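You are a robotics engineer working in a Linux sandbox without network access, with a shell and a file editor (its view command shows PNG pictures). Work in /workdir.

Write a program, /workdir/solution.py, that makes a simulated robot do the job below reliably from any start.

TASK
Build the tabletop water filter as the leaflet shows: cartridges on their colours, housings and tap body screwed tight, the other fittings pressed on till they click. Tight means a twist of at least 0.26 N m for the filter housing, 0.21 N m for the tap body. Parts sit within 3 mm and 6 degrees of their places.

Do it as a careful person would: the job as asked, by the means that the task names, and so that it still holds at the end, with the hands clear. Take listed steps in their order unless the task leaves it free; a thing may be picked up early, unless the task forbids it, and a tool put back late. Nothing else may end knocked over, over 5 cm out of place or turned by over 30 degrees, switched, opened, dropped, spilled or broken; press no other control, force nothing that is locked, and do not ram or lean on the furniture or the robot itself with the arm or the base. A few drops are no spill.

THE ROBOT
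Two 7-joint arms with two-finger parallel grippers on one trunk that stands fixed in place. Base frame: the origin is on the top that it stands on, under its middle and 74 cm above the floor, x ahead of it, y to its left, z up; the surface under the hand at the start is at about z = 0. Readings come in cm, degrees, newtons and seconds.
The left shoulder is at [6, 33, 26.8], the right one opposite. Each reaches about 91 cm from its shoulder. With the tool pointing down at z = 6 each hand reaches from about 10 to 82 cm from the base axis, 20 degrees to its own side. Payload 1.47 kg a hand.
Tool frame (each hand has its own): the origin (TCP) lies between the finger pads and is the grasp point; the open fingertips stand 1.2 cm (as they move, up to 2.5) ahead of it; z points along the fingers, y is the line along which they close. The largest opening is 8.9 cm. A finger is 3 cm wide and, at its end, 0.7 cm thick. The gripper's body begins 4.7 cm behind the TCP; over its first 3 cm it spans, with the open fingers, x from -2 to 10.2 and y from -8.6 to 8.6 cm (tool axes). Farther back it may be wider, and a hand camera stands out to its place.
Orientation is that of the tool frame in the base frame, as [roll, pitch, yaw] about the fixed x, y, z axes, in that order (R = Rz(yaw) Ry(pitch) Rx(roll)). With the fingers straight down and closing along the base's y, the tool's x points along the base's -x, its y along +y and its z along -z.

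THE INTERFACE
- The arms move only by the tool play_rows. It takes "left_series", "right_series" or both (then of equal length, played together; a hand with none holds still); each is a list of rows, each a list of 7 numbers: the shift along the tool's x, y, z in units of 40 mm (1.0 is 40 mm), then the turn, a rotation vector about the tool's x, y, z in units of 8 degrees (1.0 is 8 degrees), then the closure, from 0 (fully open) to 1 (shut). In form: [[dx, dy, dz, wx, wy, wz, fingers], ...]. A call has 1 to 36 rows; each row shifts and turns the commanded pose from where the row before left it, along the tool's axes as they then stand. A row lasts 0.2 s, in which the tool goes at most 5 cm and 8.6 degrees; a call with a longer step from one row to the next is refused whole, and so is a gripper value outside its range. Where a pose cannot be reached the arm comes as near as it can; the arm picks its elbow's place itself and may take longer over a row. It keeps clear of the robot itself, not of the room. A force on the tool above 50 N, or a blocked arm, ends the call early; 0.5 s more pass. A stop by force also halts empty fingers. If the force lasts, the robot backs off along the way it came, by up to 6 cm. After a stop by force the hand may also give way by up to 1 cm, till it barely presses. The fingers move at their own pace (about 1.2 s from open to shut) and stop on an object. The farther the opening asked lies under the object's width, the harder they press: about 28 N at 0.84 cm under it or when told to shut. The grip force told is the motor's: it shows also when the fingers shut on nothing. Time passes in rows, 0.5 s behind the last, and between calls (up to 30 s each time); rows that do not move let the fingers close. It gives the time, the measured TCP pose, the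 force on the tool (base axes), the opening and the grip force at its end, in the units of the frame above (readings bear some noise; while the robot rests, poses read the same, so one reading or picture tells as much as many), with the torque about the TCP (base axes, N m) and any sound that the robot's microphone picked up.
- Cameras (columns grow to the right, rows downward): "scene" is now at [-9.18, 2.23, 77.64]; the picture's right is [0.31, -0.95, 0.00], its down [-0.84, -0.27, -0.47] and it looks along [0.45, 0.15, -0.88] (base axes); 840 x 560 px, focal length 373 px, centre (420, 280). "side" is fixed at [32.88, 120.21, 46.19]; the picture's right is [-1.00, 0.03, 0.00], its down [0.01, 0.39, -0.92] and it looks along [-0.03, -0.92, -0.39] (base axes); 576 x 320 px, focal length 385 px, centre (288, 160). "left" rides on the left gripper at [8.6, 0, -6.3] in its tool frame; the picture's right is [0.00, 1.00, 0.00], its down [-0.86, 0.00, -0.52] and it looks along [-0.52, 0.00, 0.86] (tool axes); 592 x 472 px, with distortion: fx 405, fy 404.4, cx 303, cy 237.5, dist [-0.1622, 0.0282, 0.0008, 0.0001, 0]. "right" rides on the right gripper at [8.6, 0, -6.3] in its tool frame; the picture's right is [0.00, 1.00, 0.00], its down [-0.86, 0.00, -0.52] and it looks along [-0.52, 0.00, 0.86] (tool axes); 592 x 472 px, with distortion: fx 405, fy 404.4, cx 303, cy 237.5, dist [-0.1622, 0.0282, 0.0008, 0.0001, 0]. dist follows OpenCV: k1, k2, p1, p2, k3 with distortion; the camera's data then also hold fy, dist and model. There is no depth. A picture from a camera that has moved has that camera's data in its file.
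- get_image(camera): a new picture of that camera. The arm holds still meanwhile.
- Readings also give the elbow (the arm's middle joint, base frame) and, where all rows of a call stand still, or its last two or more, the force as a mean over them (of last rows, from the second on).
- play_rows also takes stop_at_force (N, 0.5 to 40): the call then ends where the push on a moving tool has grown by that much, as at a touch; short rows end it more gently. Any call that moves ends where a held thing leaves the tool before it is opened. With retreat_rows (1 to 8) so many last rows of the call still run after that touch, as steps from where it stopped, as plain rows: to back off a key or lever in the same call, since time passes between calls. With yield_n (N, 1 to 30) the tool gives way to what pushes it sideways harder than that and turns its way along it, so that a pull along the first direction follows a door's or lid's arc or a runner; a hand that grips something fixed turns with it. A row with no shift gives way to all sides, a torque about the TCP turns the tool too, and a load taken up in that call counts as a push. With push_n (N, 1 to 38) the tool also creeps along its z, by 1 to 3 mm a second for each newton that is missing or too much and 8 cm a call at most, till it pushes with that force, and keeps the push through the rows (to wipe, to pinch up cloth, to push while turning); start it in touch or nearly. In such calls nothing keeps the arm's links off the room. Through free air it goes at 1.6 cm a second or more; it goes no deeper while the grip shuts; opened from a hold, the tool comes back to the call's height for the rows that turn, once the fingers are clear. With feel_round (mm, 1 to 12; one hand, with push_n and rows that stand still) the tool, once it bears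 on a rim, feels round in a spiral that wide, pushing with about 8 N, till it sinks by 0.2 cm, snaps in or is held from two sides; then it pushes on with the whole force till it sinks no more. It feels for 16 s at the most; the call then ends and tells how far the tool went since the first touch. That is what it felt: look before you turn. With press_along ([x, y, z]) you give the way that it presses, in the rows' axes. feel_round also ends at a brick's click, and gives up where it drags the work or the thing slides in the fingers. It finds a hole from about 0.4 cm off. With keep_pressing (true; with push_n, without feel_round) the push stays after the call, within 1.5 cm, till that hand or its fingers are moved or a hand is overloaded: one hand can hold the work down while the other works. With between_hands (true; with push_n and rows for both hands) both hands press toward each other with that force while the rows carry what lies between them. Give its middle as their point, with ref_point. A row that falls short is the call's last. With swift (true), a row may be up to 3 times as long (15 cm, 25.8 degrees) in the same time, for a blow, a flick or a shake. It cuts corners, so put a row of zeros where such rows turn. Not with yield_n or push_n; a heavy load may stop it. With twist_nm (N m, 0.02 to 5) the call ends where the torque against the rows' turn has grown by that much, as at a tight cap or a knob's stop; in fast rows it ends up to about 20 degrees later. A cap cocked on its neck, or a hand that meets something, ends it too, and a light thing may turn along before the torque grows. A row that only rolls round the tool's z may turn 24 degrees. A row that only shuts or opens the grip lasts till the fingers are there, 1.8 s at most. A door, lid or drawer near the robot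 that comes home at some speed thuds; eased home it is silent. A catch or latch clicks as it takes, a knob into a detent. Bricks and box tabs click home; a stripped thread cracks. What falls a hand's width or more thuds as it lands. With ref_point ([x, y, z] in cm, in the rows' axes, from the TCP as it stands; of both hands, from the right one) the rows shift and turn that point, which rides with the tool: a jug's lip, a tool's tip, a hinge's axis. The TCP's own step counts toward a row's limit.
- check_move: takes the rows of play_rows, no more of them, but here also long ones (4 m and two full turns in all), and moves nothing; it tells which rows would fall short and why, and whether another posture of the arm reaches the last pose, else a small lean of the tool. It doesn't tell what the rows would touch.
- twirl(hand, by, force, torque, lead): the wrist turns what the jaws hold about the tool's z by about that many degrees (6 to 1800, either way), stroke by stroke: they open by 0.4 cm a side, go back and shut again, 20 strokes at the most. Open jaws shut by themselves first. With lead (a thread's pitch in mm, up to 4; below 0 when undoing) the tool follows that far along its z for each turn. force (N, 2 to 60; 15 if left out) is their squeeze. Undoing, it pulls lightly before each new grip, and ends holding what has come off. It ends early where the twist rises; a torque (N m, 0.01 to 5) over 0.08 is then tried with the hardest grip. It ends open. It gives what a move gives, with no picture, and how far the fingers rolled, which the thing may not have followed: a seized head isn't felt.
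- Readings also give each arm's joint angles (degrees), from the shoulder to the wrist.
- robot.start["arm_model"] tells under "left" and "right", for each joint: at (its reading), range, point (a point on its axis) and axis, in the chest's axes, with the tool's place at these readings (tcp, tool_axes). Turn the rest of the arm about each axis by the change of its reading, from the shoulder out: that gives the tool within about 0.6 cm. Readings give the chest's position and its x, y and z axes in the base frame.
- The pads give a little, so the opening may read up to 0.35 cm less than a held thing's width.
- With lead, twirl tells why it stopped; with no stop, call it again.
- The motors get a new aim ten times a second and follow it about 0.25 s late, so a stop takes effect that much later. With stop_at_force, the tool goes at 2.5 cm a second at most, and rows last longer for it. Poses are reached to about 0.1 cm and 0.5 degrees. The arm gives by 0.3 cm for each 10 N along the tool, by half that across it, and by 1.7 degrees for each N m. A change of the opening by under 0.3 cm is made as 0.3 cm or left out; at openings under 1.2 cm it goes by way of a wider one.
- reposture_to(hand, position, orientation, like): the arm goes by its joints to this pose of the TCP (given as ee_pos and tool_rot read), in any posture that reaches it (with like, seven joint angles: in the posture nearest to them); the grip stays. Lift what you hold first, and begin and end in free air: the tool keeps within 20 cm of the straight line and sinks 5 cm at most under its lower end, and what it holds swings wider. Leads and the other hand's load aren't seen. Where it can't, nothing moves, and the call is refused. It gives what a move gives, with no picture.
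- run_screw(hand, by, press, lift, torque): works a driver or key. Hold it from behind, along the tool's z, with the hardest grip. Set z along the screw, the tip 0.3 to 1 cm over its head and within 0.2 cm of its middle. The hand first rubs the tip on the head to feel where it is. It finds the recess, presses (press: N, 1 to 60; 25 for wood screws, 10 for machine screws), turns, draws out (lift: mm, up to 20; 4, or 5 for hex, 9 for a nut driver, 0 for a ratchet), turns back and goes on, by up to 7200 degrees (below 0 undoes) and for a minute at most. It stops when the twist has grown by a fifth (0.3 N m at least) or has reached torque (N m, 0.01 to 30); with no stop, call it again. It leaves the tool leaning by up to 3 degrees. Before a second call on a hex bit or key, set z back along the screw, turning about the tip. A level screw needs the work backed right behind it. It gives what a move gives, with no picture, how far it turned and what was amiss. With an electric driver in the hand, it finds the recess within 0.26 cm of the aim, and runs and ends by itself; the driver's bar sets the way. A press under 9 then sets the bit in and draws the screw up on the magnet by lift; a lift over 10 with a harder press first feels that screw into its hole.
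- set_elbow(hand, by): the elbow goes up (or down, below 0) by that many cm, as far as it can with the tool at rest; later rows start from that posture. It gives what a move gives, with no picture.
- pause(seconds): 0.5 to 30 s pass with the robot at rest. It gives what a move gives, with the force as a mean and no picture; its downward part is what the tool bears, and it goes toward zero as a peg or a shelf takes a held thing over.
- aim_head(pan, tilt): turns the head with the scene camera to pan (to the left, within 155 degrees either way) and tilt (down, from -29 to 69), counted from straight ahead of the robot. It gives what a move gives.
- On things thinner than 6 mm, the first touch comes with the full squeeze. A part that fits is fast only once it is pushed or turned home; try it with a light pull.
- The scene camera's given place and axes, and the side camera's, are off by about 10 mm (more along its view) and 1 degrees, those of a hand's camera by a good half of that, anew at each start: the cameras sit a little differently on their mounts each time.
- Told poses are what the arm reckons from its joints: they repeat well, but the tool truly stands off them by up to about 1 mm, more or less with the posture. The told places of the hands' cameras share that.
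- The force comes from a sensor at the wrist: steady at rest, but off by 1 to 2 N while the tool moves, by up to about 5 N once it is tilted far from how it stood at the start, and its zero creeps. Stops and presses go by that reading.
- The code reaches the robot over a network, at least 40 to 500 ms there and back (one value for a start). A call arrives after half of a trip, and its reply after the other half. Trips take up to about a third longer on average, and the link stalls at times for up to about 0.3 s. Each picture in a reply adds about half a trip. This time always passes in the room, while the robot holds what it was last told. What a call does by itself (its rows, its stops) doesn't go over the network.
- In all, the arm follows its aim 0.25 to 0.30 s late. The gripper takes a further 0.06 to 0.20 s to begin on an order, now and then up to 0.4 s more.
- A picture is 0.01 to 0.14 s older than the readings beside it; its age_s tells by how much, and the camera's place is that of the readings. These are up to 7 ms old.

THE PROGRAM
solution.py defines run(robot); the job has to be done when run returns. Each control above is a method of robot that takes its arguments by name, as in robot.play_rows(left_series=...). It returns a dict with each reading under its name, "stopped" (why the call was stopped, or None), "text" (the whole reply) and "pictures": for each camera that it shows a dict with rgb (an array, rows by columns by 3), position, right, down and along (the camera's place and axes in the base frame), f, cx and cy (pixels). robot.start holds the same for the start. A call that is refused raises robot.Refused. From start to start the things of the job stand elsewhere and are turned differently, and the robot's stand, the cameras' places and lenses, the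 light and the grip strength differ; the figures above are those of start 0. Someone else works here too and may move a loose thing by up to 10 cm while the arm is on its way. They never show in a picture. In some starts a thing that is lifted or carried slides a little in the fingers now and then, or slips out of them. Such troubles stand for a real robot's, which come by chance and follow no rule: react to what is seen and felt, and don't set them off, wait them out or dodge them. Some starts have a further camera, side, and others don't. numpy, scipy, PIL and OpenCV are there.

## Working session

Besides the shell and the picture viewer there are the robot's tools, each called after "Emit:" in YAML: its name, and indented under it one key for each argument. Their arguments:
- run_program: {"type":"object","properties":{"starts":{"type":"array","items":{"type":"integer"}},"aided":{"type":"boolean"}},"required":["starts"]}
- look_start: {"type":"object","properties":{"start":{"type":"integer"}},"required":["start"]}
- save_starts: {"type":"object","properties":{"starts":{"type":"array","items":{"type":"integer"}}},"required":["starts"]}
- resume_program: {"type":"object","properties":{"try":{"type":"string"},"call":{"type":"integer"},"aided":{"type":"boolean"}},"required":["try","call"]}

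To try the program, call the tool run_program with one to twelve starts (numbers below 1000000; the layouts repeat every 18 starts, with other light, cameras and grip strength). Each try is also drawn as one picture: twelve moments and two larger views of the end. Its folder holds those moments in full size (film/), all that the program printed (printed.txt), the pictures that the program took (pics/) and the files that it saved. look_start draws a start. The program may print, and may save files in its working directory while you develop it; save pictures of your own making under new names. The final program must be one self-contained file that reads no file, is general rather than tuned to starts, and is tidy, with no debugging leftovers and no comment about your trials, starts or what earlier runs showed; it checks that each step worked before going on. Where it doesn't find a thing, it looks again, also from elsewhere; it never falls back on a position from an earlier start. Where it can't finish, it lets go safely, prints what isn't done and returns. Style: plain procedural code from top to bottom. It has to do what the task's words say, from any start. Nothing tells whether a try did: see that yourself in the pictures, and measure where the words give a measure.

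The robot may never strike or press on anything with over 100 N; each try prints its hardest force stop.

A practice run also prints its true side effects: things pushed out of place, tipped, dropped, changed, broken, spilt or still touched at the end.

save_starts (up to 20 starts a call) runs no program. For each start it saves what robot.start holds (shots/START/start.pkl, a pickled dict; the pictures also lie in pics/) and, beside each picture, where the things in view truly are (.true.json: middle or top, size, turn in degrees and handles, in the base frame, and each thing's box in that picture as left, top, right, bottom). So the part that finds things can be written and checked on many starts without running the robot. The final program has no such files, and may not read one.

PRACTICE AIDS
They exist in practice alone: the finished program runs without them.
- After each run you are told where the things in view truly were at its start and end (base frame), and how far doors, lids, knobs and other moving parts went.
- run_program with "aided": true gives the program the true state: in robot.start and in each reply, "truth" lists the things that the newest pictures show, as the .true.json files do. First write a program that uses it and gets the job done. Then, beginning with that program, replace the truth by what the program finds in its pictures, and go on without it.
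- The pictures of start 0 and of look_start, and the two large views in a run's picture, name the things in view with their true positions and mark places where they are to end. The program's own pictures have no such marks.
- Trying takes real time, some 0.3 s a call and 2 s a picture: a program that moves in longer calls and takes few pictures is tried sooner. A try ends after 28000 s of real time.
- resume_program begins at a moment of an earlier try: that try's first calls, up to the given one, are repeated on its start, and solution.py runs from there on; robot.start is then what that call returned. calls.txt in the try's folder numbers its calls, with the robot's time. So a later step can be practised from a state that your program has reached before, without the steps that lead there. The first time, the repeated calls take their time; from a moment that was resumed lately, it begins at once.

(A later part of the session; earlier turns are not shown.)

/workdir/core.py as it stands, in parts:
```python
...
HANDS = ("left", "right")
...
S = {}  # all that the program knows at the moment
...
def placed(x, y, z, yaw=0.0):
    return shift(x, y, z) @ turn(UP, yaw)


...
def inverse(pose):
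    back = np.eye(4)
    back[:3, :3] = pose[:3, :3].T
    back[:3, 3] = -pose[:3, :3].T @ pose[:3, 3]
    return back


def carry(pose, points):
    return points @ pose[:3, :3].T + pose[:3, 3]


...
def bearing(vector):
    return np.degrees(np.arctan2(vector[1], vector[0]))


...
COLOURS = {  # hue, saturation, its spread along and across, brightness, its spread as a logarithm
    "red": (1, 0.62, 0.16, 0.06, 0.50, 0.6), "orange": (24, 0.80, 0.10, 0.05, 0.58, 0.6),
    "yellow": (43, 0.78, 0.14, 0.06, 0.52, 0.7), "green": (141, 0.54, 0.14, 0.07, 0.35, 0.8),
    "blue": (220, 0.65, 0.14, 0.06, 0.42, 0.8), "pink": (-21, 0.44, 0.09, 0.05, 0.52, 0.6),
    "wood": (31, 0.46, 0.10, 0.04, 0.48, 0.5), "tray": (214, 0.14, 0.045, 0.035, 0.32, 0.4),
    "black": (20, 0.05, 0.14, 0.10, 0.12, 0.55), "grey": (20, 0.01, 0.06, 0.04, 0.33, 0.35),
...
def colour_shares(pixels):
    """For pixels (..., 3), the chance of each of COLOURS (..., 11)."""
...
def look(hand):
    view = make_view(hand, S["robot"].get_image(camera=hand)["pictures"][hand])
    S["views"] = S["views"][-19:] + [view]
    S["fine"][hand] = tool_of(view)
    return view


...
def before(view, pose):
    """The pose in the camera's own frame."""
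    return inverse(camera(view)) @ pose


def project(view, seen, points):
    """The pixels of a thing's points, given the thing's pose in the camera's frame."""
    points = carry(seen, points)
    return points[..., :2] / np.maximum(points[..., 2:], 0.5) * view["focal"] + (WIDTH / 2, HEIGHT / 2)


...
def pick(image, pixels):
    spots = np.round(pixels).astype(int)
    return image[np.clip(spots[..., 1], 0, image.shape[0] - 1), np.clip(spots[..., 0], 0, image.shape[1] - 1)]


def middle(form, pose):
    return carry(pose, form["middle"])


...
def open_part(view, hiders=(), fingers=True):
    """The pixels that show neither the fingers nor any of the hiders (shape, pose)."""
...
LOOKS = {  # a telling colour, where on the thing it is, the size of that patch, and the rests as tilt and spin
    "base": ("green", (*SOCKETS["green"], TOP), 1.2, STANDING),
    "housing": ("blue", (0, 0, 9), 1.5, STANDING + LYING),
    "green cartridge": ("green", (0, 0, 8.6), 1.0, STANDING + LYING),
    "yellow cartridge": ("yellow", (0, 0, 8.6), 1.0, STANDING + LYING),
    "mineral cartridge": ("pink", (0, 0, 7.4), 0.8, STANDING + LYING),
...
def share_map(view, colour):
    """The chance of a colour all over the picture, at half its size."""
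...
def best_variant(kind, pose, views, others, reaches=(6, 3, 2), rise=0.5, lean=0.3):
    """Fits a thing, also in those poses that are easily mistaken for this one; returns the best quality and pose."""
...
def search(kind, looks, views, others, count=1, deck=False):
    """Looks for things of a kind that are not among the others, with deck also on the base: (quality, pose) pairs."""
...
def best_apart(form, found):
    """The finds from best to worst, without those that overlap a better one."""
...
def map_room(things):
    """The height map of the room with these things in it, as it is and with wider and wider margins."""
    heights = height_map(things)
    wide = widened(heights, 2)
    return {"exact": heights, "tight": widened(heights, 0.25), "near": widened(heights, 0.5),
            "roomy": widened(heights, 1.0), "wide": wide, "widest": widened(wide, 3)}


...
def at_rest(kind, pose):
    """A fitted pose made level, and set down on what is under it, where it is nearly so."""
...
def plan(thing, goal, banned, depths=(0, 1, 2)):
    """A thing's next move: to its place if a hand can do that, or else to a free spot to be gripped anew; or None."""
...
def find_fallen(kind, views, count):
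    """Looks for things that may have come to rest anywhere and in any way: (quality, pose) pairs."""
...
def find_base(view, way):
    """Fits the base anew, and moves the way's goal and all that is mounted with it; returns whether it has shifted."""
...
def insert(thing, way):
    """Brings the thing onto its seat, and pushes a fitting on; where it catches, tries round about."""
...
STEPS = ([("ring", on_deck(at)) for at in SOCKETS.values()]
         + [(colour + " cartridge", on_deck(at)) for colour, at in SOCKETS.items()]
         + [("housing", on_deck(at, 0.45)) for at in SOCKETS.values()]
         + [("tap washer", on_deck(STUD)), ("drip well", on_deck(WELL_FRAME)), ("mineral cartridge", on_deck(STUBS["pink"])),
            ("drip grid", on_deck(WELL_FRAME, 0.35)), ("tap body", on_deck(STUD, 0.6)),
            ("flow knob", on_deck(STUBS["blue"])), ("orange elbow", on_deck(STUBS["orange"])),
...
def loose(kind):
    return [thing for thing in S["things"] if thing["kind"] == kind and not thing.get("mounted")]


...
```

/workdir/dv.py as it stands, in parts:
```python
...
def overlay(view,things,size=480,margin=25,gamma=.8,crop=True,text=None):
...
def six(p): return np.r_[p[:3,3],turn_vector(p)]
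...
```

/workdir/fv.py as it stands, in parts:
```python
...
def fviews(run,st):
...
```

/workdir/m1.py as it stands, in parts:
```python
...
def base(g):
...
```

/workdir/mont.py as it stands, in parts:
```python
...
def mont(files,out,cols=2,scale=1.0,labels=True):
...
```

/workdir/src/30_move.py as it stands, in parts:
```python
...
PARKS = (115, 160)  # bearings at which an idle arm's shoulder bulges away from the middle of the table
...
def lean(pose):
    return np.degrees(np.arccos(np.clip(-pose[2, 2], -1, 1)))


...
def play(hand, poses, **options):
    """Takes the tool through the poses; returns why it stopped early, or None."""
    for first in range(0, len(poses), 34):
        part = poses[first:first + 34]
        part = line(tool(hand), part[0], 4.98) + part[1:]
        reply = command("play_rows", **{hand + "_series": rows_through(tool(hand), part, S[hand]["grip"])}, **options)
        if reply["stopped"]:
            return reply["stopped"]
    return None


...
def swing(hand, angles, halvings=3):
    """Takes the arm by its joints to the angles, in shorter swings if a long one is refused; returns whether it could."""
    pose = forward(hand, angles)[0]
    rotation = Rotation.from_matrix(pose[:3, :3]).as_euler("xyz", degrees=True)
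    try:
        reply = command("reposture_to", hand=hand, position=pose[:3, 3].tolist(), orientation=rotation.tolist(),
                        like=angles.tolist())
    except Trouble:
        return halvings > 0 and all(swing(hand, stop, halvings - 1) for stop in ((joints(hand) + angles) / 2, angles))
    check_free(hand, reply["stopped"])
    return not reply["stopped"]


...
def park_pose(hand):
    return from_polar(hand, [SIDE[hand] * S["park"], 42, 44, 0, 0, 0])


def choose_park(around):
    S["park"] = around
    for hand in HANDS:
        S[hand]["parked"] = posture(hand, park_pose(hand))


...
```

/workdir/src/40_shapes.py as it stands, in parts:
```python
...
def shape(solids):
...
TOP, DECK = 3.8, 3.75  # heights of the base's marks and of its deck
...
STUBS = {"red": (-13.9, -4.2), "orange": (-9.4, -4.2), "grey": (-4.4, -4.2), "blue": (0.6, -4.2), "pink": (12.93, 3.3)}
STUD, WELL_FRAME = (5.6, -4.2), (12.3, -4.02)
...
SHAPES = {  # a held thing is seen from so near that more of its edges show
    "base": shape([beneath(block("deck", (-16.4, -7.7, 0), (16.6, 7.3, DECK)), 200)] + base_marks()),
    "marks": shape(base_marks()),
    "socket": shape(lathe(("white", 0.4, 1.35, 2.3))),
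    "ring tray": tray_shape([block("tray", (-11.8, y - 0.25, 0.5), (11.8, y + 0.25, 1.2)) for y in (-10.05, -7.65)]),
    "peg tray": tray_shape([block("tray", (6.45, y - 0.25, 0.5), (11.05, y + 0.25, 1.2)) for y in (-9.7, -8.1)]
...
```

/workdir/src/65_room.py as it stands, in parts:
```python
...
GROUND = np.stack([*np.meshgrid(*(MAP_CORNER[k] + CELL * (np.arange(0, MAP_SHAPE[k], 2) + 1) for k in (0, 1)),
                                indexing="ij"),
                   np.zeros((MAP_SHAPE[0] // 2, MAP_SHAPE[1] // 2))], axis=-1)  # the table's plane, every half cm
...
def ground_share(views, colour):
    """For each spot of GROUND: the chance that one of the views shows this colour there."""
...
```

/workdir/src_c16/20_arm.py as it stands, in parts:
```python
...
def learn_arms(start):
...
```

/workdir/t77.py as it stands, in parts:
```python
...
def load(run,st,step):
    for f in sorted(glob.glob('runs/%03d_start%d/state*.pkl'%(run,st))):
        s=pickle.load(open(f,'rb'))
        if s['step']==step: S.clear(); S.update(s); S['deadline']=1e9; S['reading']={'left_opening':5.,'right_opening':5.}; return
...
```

```bash
cd /workdir && cat >> fv.py <<'EOF'
def restore(st,n,base=None,run=23):
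    V=fviews(run,st); S.update(pickle.load(open('/workdir/s%d.pkl'%st,'rb'))); core.note=lambda *a,**k:None
    if base is not None: S['base']['pose']=placed(base[0],base[1],0,base[2])
    for kind,place in STEPS[:n]:
        L=loose(kind)
        if L: L[0].update(pose=S['base']['pose']@place,mounted=True)
        else: S['things'].append({'kind':kind,'pose':S['base']['pose']@place,'mounted':True})
    S['searches']=0; S['busy']='left'; S['room']=map_room(S['things'])
    return {v['n']:v for v in V}
def drop(kind):
    L=loose(kind); S['things']=[t for t in S['things'] if not any(t is o for o in L)]; S['room']=map_room(S['things'])
def tilt(p): return np.degrees(np.arccos(np.clip(p[2,2],-1,1)))
def sw(w): return None if not w else (w['hand'],'final' if w.get('final') else 'aside','gap',w['gap'],'cost %.1f'%w['cost'],'margin',S['margin'],'park',S['park'],'goal',w['goal'][:3,3] if 'goal' in w else None)
EOF
cat > t102.py <<'EOF'
from fv import *
V=restore(318,9); drop('tap washer'); b=S['base']['pose']; print(six(b))
for n in (455,457,463,465,476,478,481,483):
    v=V[n]; way={'goal':b@dict(STEPS)['tap washer']}; find_base(v,way)
b=S['base']['pose']; print(six(b)); goal=b@dict(STEPS)['tap washer']; print('stud',goal[:3,3])
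for ns in ((455,457),(463,465),(476,478),(481,483)):
    F=best_apart(SHAPES['tap washer'],find_fallen('tap washer',[V[n] for n in ns],1))
    q,p=F[0]; p=at_rest('tap washer',p); print(ns,'%.2f'%q,p[:3,3],'tilt %.1f'%tilt(p),'in base',(inverse(b)@p)[:3,3])
    t={'kind':'tap washer','pose':p}; S['things'].append(t); t0=time.time(); w=plan(t,goal,[]); print('   ',sw(w),'%.0f s'%(time.time()-t0))
    if w: print('    tool',six(p@w['grasp']),'lean %.0f'%lean(p@w['grasp']))
    drop('tap washer')
print(STUD,WELL_FRAME,STUBS,DECK,TOP)
EOF
time python3 t102.py; grep -n '"tap washer"' src/40_shapes.py; grep -n '"base"' -A12 src/40_shapes.py | head -40
```

```text
[30.7  26.5  -0.18 -0.    0.02 20.  ]
[30.76 26.67 -0.15 -0.02  0.05 20.65]
stud [37.48 24.72  3.6 ]
(455, 457) 0.60 [39.15 22.58  4.02] tilt 8.3 in base [ 6.4  -6.79  4.18]
    ('left', 'final', 'gap', 0.8, 'cost 10.5', 'margin', (1, 2.2), 'park', 115, 'goal', array([37.48, 24.72,  3.6 ])) 1 s
    tool [  39.71   21.86    6.65 -163.73   74.29   -3.23] lean 2
(463, 465) 0.66 [39.25 22.92  4.02] tilt 8.3 in base [ 6.62 -6.51  4.18]
    ('left', 'final', 'gap', 0.8, 'cost 10.5', 'margin', (1, 2.2), 'park', 115, 'goal', array([37.48, 24.72,  3.6 ])) 1 s
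    tool [ 39.81  22.19   6.65 161.65 -78.12   2.66] lean 2
(476, 478) 0.62 [28.37 24.43  4.6 ] tilt 56.5 in base [-3.03 -1.25  4.75]
    None 11 s
(481, 483) 0.71 [19.86 23.21  5.65] tilt 90.0 in base [-11.42   0.6    5.79]
    None 12 s
(5.6, -4.2) (12.3, -4.02) {'red': (-13.9, -4.2), 'orange': (-9.4, -4.2), 'grey': (-4.4, -4.2), 'blue': (0.6, -4.2), 'pink': (12.93, 3.3)} 3.75 3.8
143:    "tap washer": shape(lathe(("black", 0, 0.46, 1.9), ("black", 0.46, 0.6, 1.9, 1.76), ("face", 0.6, 0.61, 1.76),
128:    "base": shape([beneath(block("deck", (-16.4, -7.7, 0), (16.6, 7.3, DECK)), 200)] + base_marks()),
129-    "marks": shape(base_marks()),
130-    "socket": shape(lathe(("white", 0.4, 1.35, 2.3))),
131-    "ring tray": tray_shape([block("tray", (-11.8, y - 0.25, 0.5), (11.8, y + 0.25, 1.2)) for y in (-10.05, -7.65)]),
132-    "peg tray": tray_shape([block("tray", (6.45, y - 0.25, 0.5), (11.05, y + 0.25, 1.2)) for y in (-9.7, -8.1)]
133-                           + lathe(("grey", 0.5, 5.55, 0.69), at=(10.7, 8.55))
134-                           + [lathe(("grey", 0.5, 1.55, 0.48), at=at)[0] for at in PEGS]),
135-    "ring": shape(hoop("red", 2.49, 2.8, 0, 0.42, count=24)),
136-    "yellow cartridge": cartridge_shape("yellow", "pleats"),
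137-    "black cartridge": cartridge_shape("black", "black"),
138-    "green cartridge": cartridge_shape("green", "pleats"),
139-    "housing": shape(lathe(("blue", 0, 1.35, 2.78), ("clear", 1.35, 7.3, 2.7), ("blue", 7.3, 9.65, 2.8),
140-                           ("blue", 9.65, 10.2, 2.8, 2.1))),
real	0m30.184s
user	0m29.995s
sys	0m0.784s
```

```bash
cd /workdir && cat > t103.py <<'EOF'
from fv import *
V=restore(318,9); drop('tap washer'); b=S['base']['pose']
for n in (455,457,463,465,476,478,481,483):
    v=V[n]; way={'goal':b@dict(STEPS)['tap washer']}; find_base(v,way)
b=S['base']['pose']; k='tap washer'; f=SHAPES[k]; ims=[]
true=placed(38.8,21.85,3.6,0)
for ns in ((476,478),(481,483),(474,)):
    vs=[V[n] for n in ns]
    if ns==(474,): vs[0]['opening']=5.4
    print(ns,[('%.2f'%q,p[:3,3],round(tilt(p))) for q,p in search(k,LOOKS[k],vs,S['things'],1,True)])
    q,p=best_variant(k,true,vs,S['things'],(8,4,2),0.3,0.3); print('  true %.2f'%q,p[:3,3])
    for v in vs:
        px=project(v,before(v,p),np.array([[1.2,0,.6],[-1.2,0,.6],[0,1.2,.6],[0,-1.2,.6]]))
        print('   rgb',pick(v['image'],px).mean(0),'black',pick(share_map(v,'black'),px/2).mean().round(2),'grey',pick(share_map(v,'grey'),px/2).mean().round(2))
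        ims.append(overlay(v,[(f,p)],300,40))
mont(ims,'v/a.jpg',5)
EOF
time python3 t103.py; sed -n 100,127p src/40_shapes.py
```

```text
(476, 478) [('0.34', array([26.98, 26.22,  3.73]), 2), ('0.30', array([35.31, 30.08,  3.85]), 4)]
  true 0.49 [38.81 21.7   3.79]
   rgb [60.25 60.5  59.5 ] black 0.36 grey 0.39
   rgb [51.25 50.75 48.25] black 0.52 grey 0.38
(481, 483) [('0.50', array([32.95, 42.32,  1.01]), 1), ('0.45', array([19.31, 25.03,  3.7 ]), 1)]
  true 0.50 [38.76 21.67  3.84]
   rgb [58.25 57.5  56.  ] black 0.39 grey 0.37
   rgb [45.25 44.   42.  ] black 0.64 grey 0.27
(474,) [('0.18', array([37.39, 21.83,  1.13]), 4)]
  true 0.50 [38.79 21.71  3.73]
   rgb [48.25 47.25 45.75] black 0.56 grey 0.31
    return (solids + lathe(("yellow", TOP, TOP + 1.55, 0.58), at=STUD)
            + frame("deck", 7.4, 6.4, 0.3, TOP, TOP + 0.5, WELL_FRAME))


def tray_shape(fittings):
    corners = np.array([(*(heading(a)[:2] * 1.3 + np.sign(heading(a)[:2]) * 11.35), z)
                        for a in np.arange(5, 360, 10) for z in (0, 0.5)])
    rim = [beneath(solid, 100) for solid in frame("tray", 25.1, 25.1, 0.4, 0.5, 0.8)]
    return shape([beneath(("tray", corners, None), 200)] + rim + fittings)


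def grid_shape(bottom):
    slits = [block("hole", (x - 0.19, -2.08, 1.41), (x + 0.19, 2.08, 1.42)) for x in 0.68 * np.arange(-3.5, 4)]
    plate = block("black", (-2.83, -2.36, bottom), (2.83, 2.36, 1.42))
    return shape([beneath(plate, 50)] + [beneath(slit, 25) for slit in slits]
                 + lathe(("black", 1.42, 2.62, 0.62), ("rim", 2.62, 2.63, 0.57), at=(2.06, 0)))


def finger_shape(width):
    tip, solids = fingertip(width) - 0.2, []
    for side in (-1, 1):
        for colour, back, thick, ahead in (("finger", 3.8, 0.72, 0), ("deck", 7.0, 1.1, 0.9), ("deck", 9.0, 3.5, 4.5)):
            inner, outer = sorted((side * width / 2, side * (width / 2 + thick)))
            solids.append(block(colour, (-1.45, inner, tip - back), (1.45, outer, tip - ahead)))
    return shape(solids)


SHAPES = {  # a held thing is seen from so near that more of its edges show
real	0m3.877s
user	0m4.340s
sys	0m0.228s
```

View /workdir/v/a.jpg

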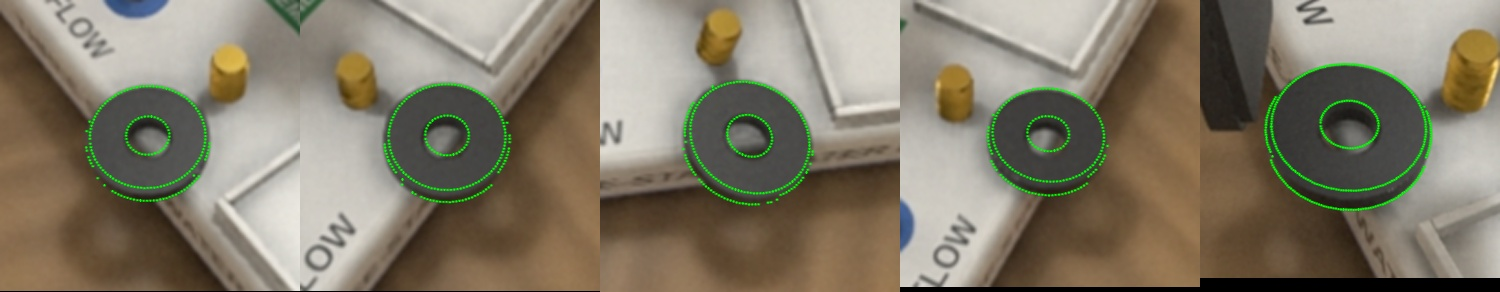

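```bash
cd /workdir && cat > t104.py <<'EOF'
from fv import *
V=restore(319,6); ns=[n for n in V if n>200]
print([(n,V[n]['hand'][0]) for n in ns])
for n in ns[-16:]: print(n,V[n]['hand'],six(V[n]['told'])[:3],'lean %.0f'%lean(V[n]['told']),'yaw %.0f'%bearing(V[n]['told'][:3,0]))
mont([V[n]['image'][...,::-1] for n in ns[-10:]],'v/a.jpg',5,0.38)
EOF
python3 t104.py; tail -62 runs/023_start319/calls.txt | sed 's/ s / /; s/play_rows/P/; s/reposture_to/R/; s/get_image/I/' | tr '\n' ';'
```

```text
[(201, 'r'), (207, 'r'), (222, 'r'), (229, 'r'), (244, 'r'), (250, 'r'), (265, 'r'), (271, 'r'), (286, 'r'), (292, 'r'), (307, 'r'), (313, 'r'), (328, 'r'), (334, 'r'), (348, 'r'), (354, 'r'), (369, 'r'), (374, 'r'), (389, 'r'), (395, 'r'), (409, 'r')]
250 right [16.69 12.47 13.89] lean 0 yaw 109
265 right [16.63 12.42 11.61] lean 1 yaw 58
271 right [16.69 12.29 13.87] lean 0 yaw 18
286 right [16.6  12.31 11.63] lean 0 yaw 68
292 right [16.64 12.44 13.87] lean 0 yaw 78
307 right [16.58 12.36 11.67] lean 0 yaw 79
313 right [16.53 12.42 13.96] lean 0 yaw 79
328 right [16.51 12.34 11.65] lean 0 yaw 79
334 right [16.66 12.49 13.93] lean 0 yaw 78
348 right [16.61 12.36 11.57] lean 0 yaw 78
354 right [16.68 12.43 13.9 ] lean 0 yaw 78
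369 right [16.66 12.45 11.66] lean 0 yaw 78
374 right [16.58 12.33 13.84] lean 0 yaw 79
389 right [16.58 12.29 11.54] lean 0 yaw 78
395 right [16.72 12.39 13.87] lean 0 yaw 78
409 right [16.57 12.37 11.73] lean 0 yaw 78
304 719.1 P;305 720.2 P;306 736.4 P;307 736.6 I;308 740.2 P;309 742.3 P;310 744.6 P;311 746.3 P;312 749.3 R;313 751.4 R;314 754.5 R;315 757.8 P;316 759.2 P;317 762.6 R;318 765.8 R;319 768.6 R;320 771.0 P;321 771.2 I;322 774.1 P;323 775.4 P;324 777.3 P;325 791.3 P;326 791.5 I;327 794.9 P;328 797.0 P;329 799.5 P;330 801.2 P;331 804.4 R;332 807.6 R;333 810.7 R;334 813.2 P;335 814.8 P;336 817.4 R;337 819.9 R;338 823.4 R;339 825.0 P;340 825.2 I;341 828.0 P;342 829.7 P;343 830.9 P;344 845.7 P;345 845.9 I;346 849.5 P;347 851.6 P;348 854.0 P;349 855.7 P;350 857.8 R;351 860.4 R;352 863.3 R;353 866.7 P;354 868.0 P;355 871.5 R;356 874.7 R;357 878.1 R;358 879.7 P;359 879.9 I;360 882.9 P;361 884.2 P;362 885.4 P;363 888.5 R;364 892.0 R;365 894.4 R;
```

View /workdir/v/a.jpg

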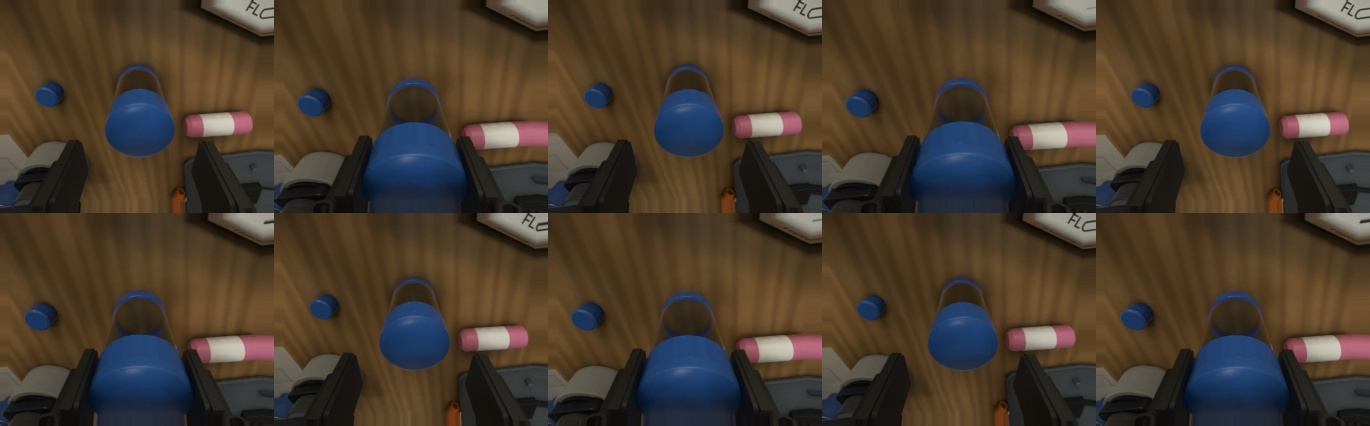

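```bash
cd /workdir && diff src_c15/20_arm.py src/20_arm.py; cat > t105.py <<'EOF'
from fv import *
import sys
V=restore(319,6); goal=S['base']['pose']@STEPS[6][1]; print(goal[:3,3])
L=loose('housing'); t=min(L,key=lambda t:abs(t['pose'][1,3]-46.4)); t['pose']=placed(16.8,12.3,0,0); S['busy']='right'
t0=time.time(); w=plan(t,goal,[]); print(sw(w),'%.0f s'%(time.time()-t0))
EOF
python3 t105.py; python3 - <<'EOF'
import sys; sys.path.insert(0,'/workdir')
from dv import *
import glob
# how far the parked arm's joints are from the planned park in logged runs
for st in (211,198,203,207):
    L=lg.load(22,st); S.clear(); S.update(reading=L[0][2],views=[],fine={}); learn_arms(L[0][2]); D=[]
    P={}
    for a in PARKS:
        choose_park(a); P[a]={h:(park_pose(h)[:3,3],S[h]['parked']) for h in HANDS}
    for n,kw,r,c in L[1:]:
        if isinstance(r,dict) and 'left_ee_pos' in r:
            for h in HANDS:
                for a in PARKS:
                    if np.linalg.norm(np.array(r[h+'_ee_pos'])-P[a][h][0])<2: D.append(round(np.abs(np.array(r[h+'_joint angles'])-P[a][h][1]).max()))
    print(st,sorted(set(D)))
EOF
```

```text
90c90
<     """Balls (x, y, z, radius) that hold the arm: 5 for the column, 4 for the shoulder, 7 to the elbow, 9 to the flange."""
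---
>     """Balls (x, y, z, radius) that hold the arm: 5 for the column, 4 for the shoulder, 7 to the elbow, then the rest."""
103c103,105
<     balls += [((wrist + pose[:3, 3] - 24.7 * pose[:3, 2]) / 2, 5.0)]
---
>     outward, knuckle = SIDE[hand] * axes[5], (wrist + pose[:3, 3] - 24.7 * pose[:3, 2]) / 2
>     balls += [(wrist + 4.5 * outward, 4.8), (wrist + 4.5 * outward - 7 * fore, 4.5), (wrist - 3.5 * outward, 4.8)]
>     balls += [(knuckle, 5.0), (knuckle - 2 * outward + 3 * pose[:3, 2], 4.4)]
[23.28 33.2   4.03]
('right', 'final', 'gap', 0.8, 'cost 7.0', 'margin', (-0.4, 0.6), 'park', 160, 'goal', array([23.28, 33.2 ,  4.03])) 3 s
211 [3, 4, 5, 6, 7, 12]
198 [3, 4, 5, 6, 7, 12, 13]
203 [3, 4, 5, 6]
207 [3, 4, 5, 6, 7, 8, 12, 13]
```

```bash
cd /workdir && cat > t106.py <<'EOF'
from fv import *
G={306:(12,-4.8,0),307:(38,-32.8,.5),308:(47.4,-16.7,0),309:(16.8,-26.5,0),310:(13.3,-49.7,0),311:(7,-17,0),312:(13.2,-10.7,0),315:(19.7,-18,.5),318:(36.6,4.3,0),319:(38.1,2.8,0),320:(29.3,-28.5,.5),322:(17.7,-11.8,0)}
for st in (310,312,315,318,319,320,322):
    V=restore(st,0); b=S['base']['pose']; out=[]
    for h in HANDS:
        vs=[v for v in S['views'] if v['hand']==h]; sp=carry(b,np.linspace((-15,-2,TOP),(5,-2,TOP),40))
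        lv=[]
        for v in vs:
            px=project(v,before(v,np.eye(4)),sp); ok=pick(open_part(v),px)
            if ok.sum()>20: lv.append(int(np.median(pick(v['image'],px[ok])[:,1])))
        out.append((h,lv,S[h]['white']))
    print(st,out)
    g=placed(*G[st],0)
    for v in S['views']+([V[608],V[610]] if st==310 else []):
        px=project(v,before(v,g),np.array([[.9,0,3.4],[-.9,0,3.4],[0,.9,3.4],[0,-.9,3.4]]))
        if middle(SHAPES['gauge'],before(v,g))[2]>2 and pick(open_part(v),px).all():
            c=pick(v['image'],px).mean(0); sh=colour_shares(c/S[v['hand']]['white'])
            print('    ',v['n'],v['hand'][0],c.round(),{k:round(float(s),2) for k,s in zip(COLOURS,sh) if s>.05},'q %.2f'%best_variant('gauge',g,[v],[])[0])
EOF
python3 t106.py 2>&1 | cut -c1-230
```

```text
310 [('left', [190, 220, 161, 161, 154], array([1.03, 1.  , 0.98], dtype=float32)), ('right', [238, 229, 229, 218, 234], array([1.04, 1.  , 0.85], dtype=float32))]
     5 r [132. 122. 100.] {'black': 0.09, 'grey': 0.35, 'white': 0.47} q 0.62
     22 r [171. 159. 132.] {'grey': 0.15, 'white': 0.75} q 0.62
     25 r [143. 133. 110.] {'black': 0.07, 'grey': 0.3, 'white': 0.56} q 0.62
     38 r [121. 111.  90.] {'black': 0.13, 'grey': 0.38, 'white': 0.36} q 0.58
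     608 r [130. 120.  98.] {'black': 0.1, 'grey': 0.36, 'white': 0.44} q 0.58
     610 r [128. 118.  97.] {'black': 0.1, 'grey': 0.38, 'white': 0.42} q 0.64
312 [('left', [192, 166, 163, 153], array([1.01, 1.  , 0.99], dtype=float32)), ('right', [198, 228, 227, 209], array([1.05, 1.  , 0.96], dtype=float32))]
     8 l [221. 209. 200.] {'grey': 0.06, 'white': 0.84} q 0.64
     20 r [220. 208. 198.] {'grey': 0.07, 'white': 0.84} q 0.61
     29 r [244. 232. 221.] {'grey': 0.06, 'white': 0.84} q 0.64
     32 r [254. 244. 232.] {'grey': 0.06, 'white': 0.83} q 0.65
     48 l [226. 209. 201.] {'grey': 0.05, 'white': 0.82} q 0.60
     50 l [216. 202. 194.] {'grey': 0.06, 'white': 0.83} q 0.63
315 [('left', [255, 255, 255, 226, 255], array([1.05, 1.  , 0.94], dtype=float32)), ('right', [239, 249, 235, 240], array([0.99, 1.  , 0.99], dtype=float32))]
     7 l [211. 201. 195.] {'grey': 0.09, 'white': 0.79} q 0.57
     20 r [196. 186. 180.] {'grey': 0.07, 'white': 0.82} q 0.54
     23 r [198. 188. 181.] {'grey': 0.07, 'white': 0.82} q 0.66
     32 r [171. 162. 155.] {'grey': 0.1, 'white': 0.77} q 0.65
     38 r [231. 220. 214.] {'grey': 0.05, 'white': 0.83} q 0.57
     48 l [183. 175. 168.] {'grey': 0.14, 'white': 0.74} q 0.64
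318 [('left', [204, 188, 183, 186, 182], array([1.03, 1.  , 0.94], dtype=float32)), ('right', [206, 195, 190, 172], array([1.01, 1.  , 0.96], dtype=float32))]
     7 l [199. 192. 178.] {'grey': 0.1, 'white': 0.82} q 0.72
     10 l [168. 159. 146.] {'grey': 0.16, 'white': 0.74} q 0.59
     20 r [204. 200. 188.] {'grey': 0.08, 'white': 0.83} q 0.77
     22 r [184. 182. 172.] {'grey': 0.12, 'white': 0.79} q 0.61
     36 r [149. 142. 130.] {'black': 0.06, 'grey': 0.19, 'white': 0.67} q 0.45
     54 l [184. 174. 158.] {'grey': 0.1, 'white': 0.81} q 0.64
319 [('left', [241, 226, 209, 230, 244, 222, 182], array([0.99, 1.  , 0.96], dtype=float32)), ('right', [187, 189, 170, 193], array([1.01, 1.  , 0.92], dtype=float32))]
     8 l [206. 199. 188.] {'grey': 0.07, 'white': 0.84} q 0.71
     10 l [193. 187. 176.] {'grey': 0.08, 'white': 0.83} q 0.53
     20 r [166. 157. 142.] {'grey': 0.14, 'white': 0.75} q 0.74
     23 r [193. 186. 172.] {'grey': 0.1, 'white': 0.81} q 0.71
     35 r [144. 132. 115.] {'black': 0.09, 'grey': 0.16, 'white': 0.6} q 0.52
     51 l [173. 164. 150.] {'grey': 0.09, 'white': 0.77} q 0.56
320 [('left', [253, 245, 254, 253, 252], array([1.03, 1.  , 0.94], dtype=float32)), ('right', [191, 187, 176, 212], array([1.05, 1.  , 0.94], dtype=float32))]
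     20 r [169. 157. 145.] {'grey': 0.17, 'white': 0.73} q 0.64
     23 r [180. 169. 156.] {'grey': 0.13, 'white': 0.77} q 0.68
322 [('left', [201, 190, 138, 146, 132], array([1.04, 1.  , 0.97], dtype=float32)), ('right', [198, 207, 194, 191], array([1.03, 1.  , 0.96], dtype=float32))]
     7 l [206. 188. 178.] {'grey': 0.08, 'white': 0.83} q 0.70
     20 r [202. 188. 181.] {'grey': 0.09, 'white': 0.82} q 0.65
     32 r [199. 188. 180.] {'grey': 0.09, 'white': 0.82} q 0.60
     49 l [179. 164. 156.] {'grey': 0.12, 'white': 0.78} q 0.64
```

```bash
cd /workdir && cat > t107.py <<'EOF'
from fv import *
ims=[]
for st in (315,320,318,312):
    restore(st,0); g=sum(ground_share(S['views'],c) for c in ('grey','tray','white'))
    vs=S['views']; m=np.zeros(GROUND.shape[:2],np.float32); im=np.zeros(GROUND.shape[:2]+(3,),np.uint8)
    for v in vs:
        seen=before(v,np.eye(4)); px=project(v,seen,GROUND); shown=pick(open_part(v),px)&(carry(seen,GROUND)[...,2]>5)
        m=np.maximum(m,shown*pick(sum(share_map(v,c) for c in ('grey','tray','white')),px/2)); im[shown]=pick(v['image'],px)[shown][:,::-1]
    ims+=[im[80:290,300:480][::-1,::-1].copy(),cv2.cvtColor((np.clip(m,0,1)*255).astype(np.uint8),cv2.COLOR_GRAY2BGR)[80:290,300:480][::-1,::-1].copy()]
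mont(ims,'v/a.jpg',8,1.0)
EOF
python3 t107.py; grep -n "note(" src/65_room.py src/60_find.py src/75_survey.py src/90_job.py src/30_move.py | cut -c1-170; grep -n "def base_marks" -A12 src/40_shapes.py
```

```text
src/75_survey.py:53:    note("finds", kind, [(quality, middle(SHAPES[kind], pose), pose[2, 2]) for quality, pose in finds])
src/90_job.py:83:        note("TROUBLE", trouble, said())
src/90_job.py:95:        note("PLAN", thing["kind"], way["hand"], way["final"], lean(thing["pose"] @ way["grasp"]), lean(way["goal"] @ way["grasp"]), way["width"], way["g
src/90_job.py:102:            note("MOVED", kind)
src/90_job.py:105:            note("LOST", trouble, said())
src/30_move.py:269:        note("no way" if not way else "fell short", hand, attempt, said())
90:def base_marks():
91-    solids = []
92-    for colour, at in STUBS.items():
93-        solids += [beneath(lathe((colour, TOP, TOP + 0.02, 1.19), at=at)[0], 100)]
94-        solids += lathe(("white", TOP, TOP + 1.2, 0.5), ("white", TOP + 1.2, TOP + 1.32, 0.5, 0.4), at=at)
95-    for colour, (x, y) in SOCKETS.items():
96-        solids += [beneath(block(colour, (x - 2.98, -0.94, TOP), (x + 2.98, 0.14, TOP + 0.02)), 100),
97-                   beneath(lathe((colour, TOP, TOP + 0.05, 2.1), at=(x, y))[0], 100)]
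98-        solids += hoop("white", 2.1, 2.34, TOP, TOP + 1.3, (x, y))
99-        solids += lathe((colour, TOP, TOP + 2.15, 0.6), (colour, TOP + 2.15, TOP + 2.35, 0.6, 0.4), at=(x, y))
100-    return (solids + lathe(("yellow", TOP, TOP + 1.55, 0.58), at=STUD)
101-            + frame("deck", 7.4, 6.4, 0.3, TOP, TOP + 0.5, WELL_FRAME))
102-
```

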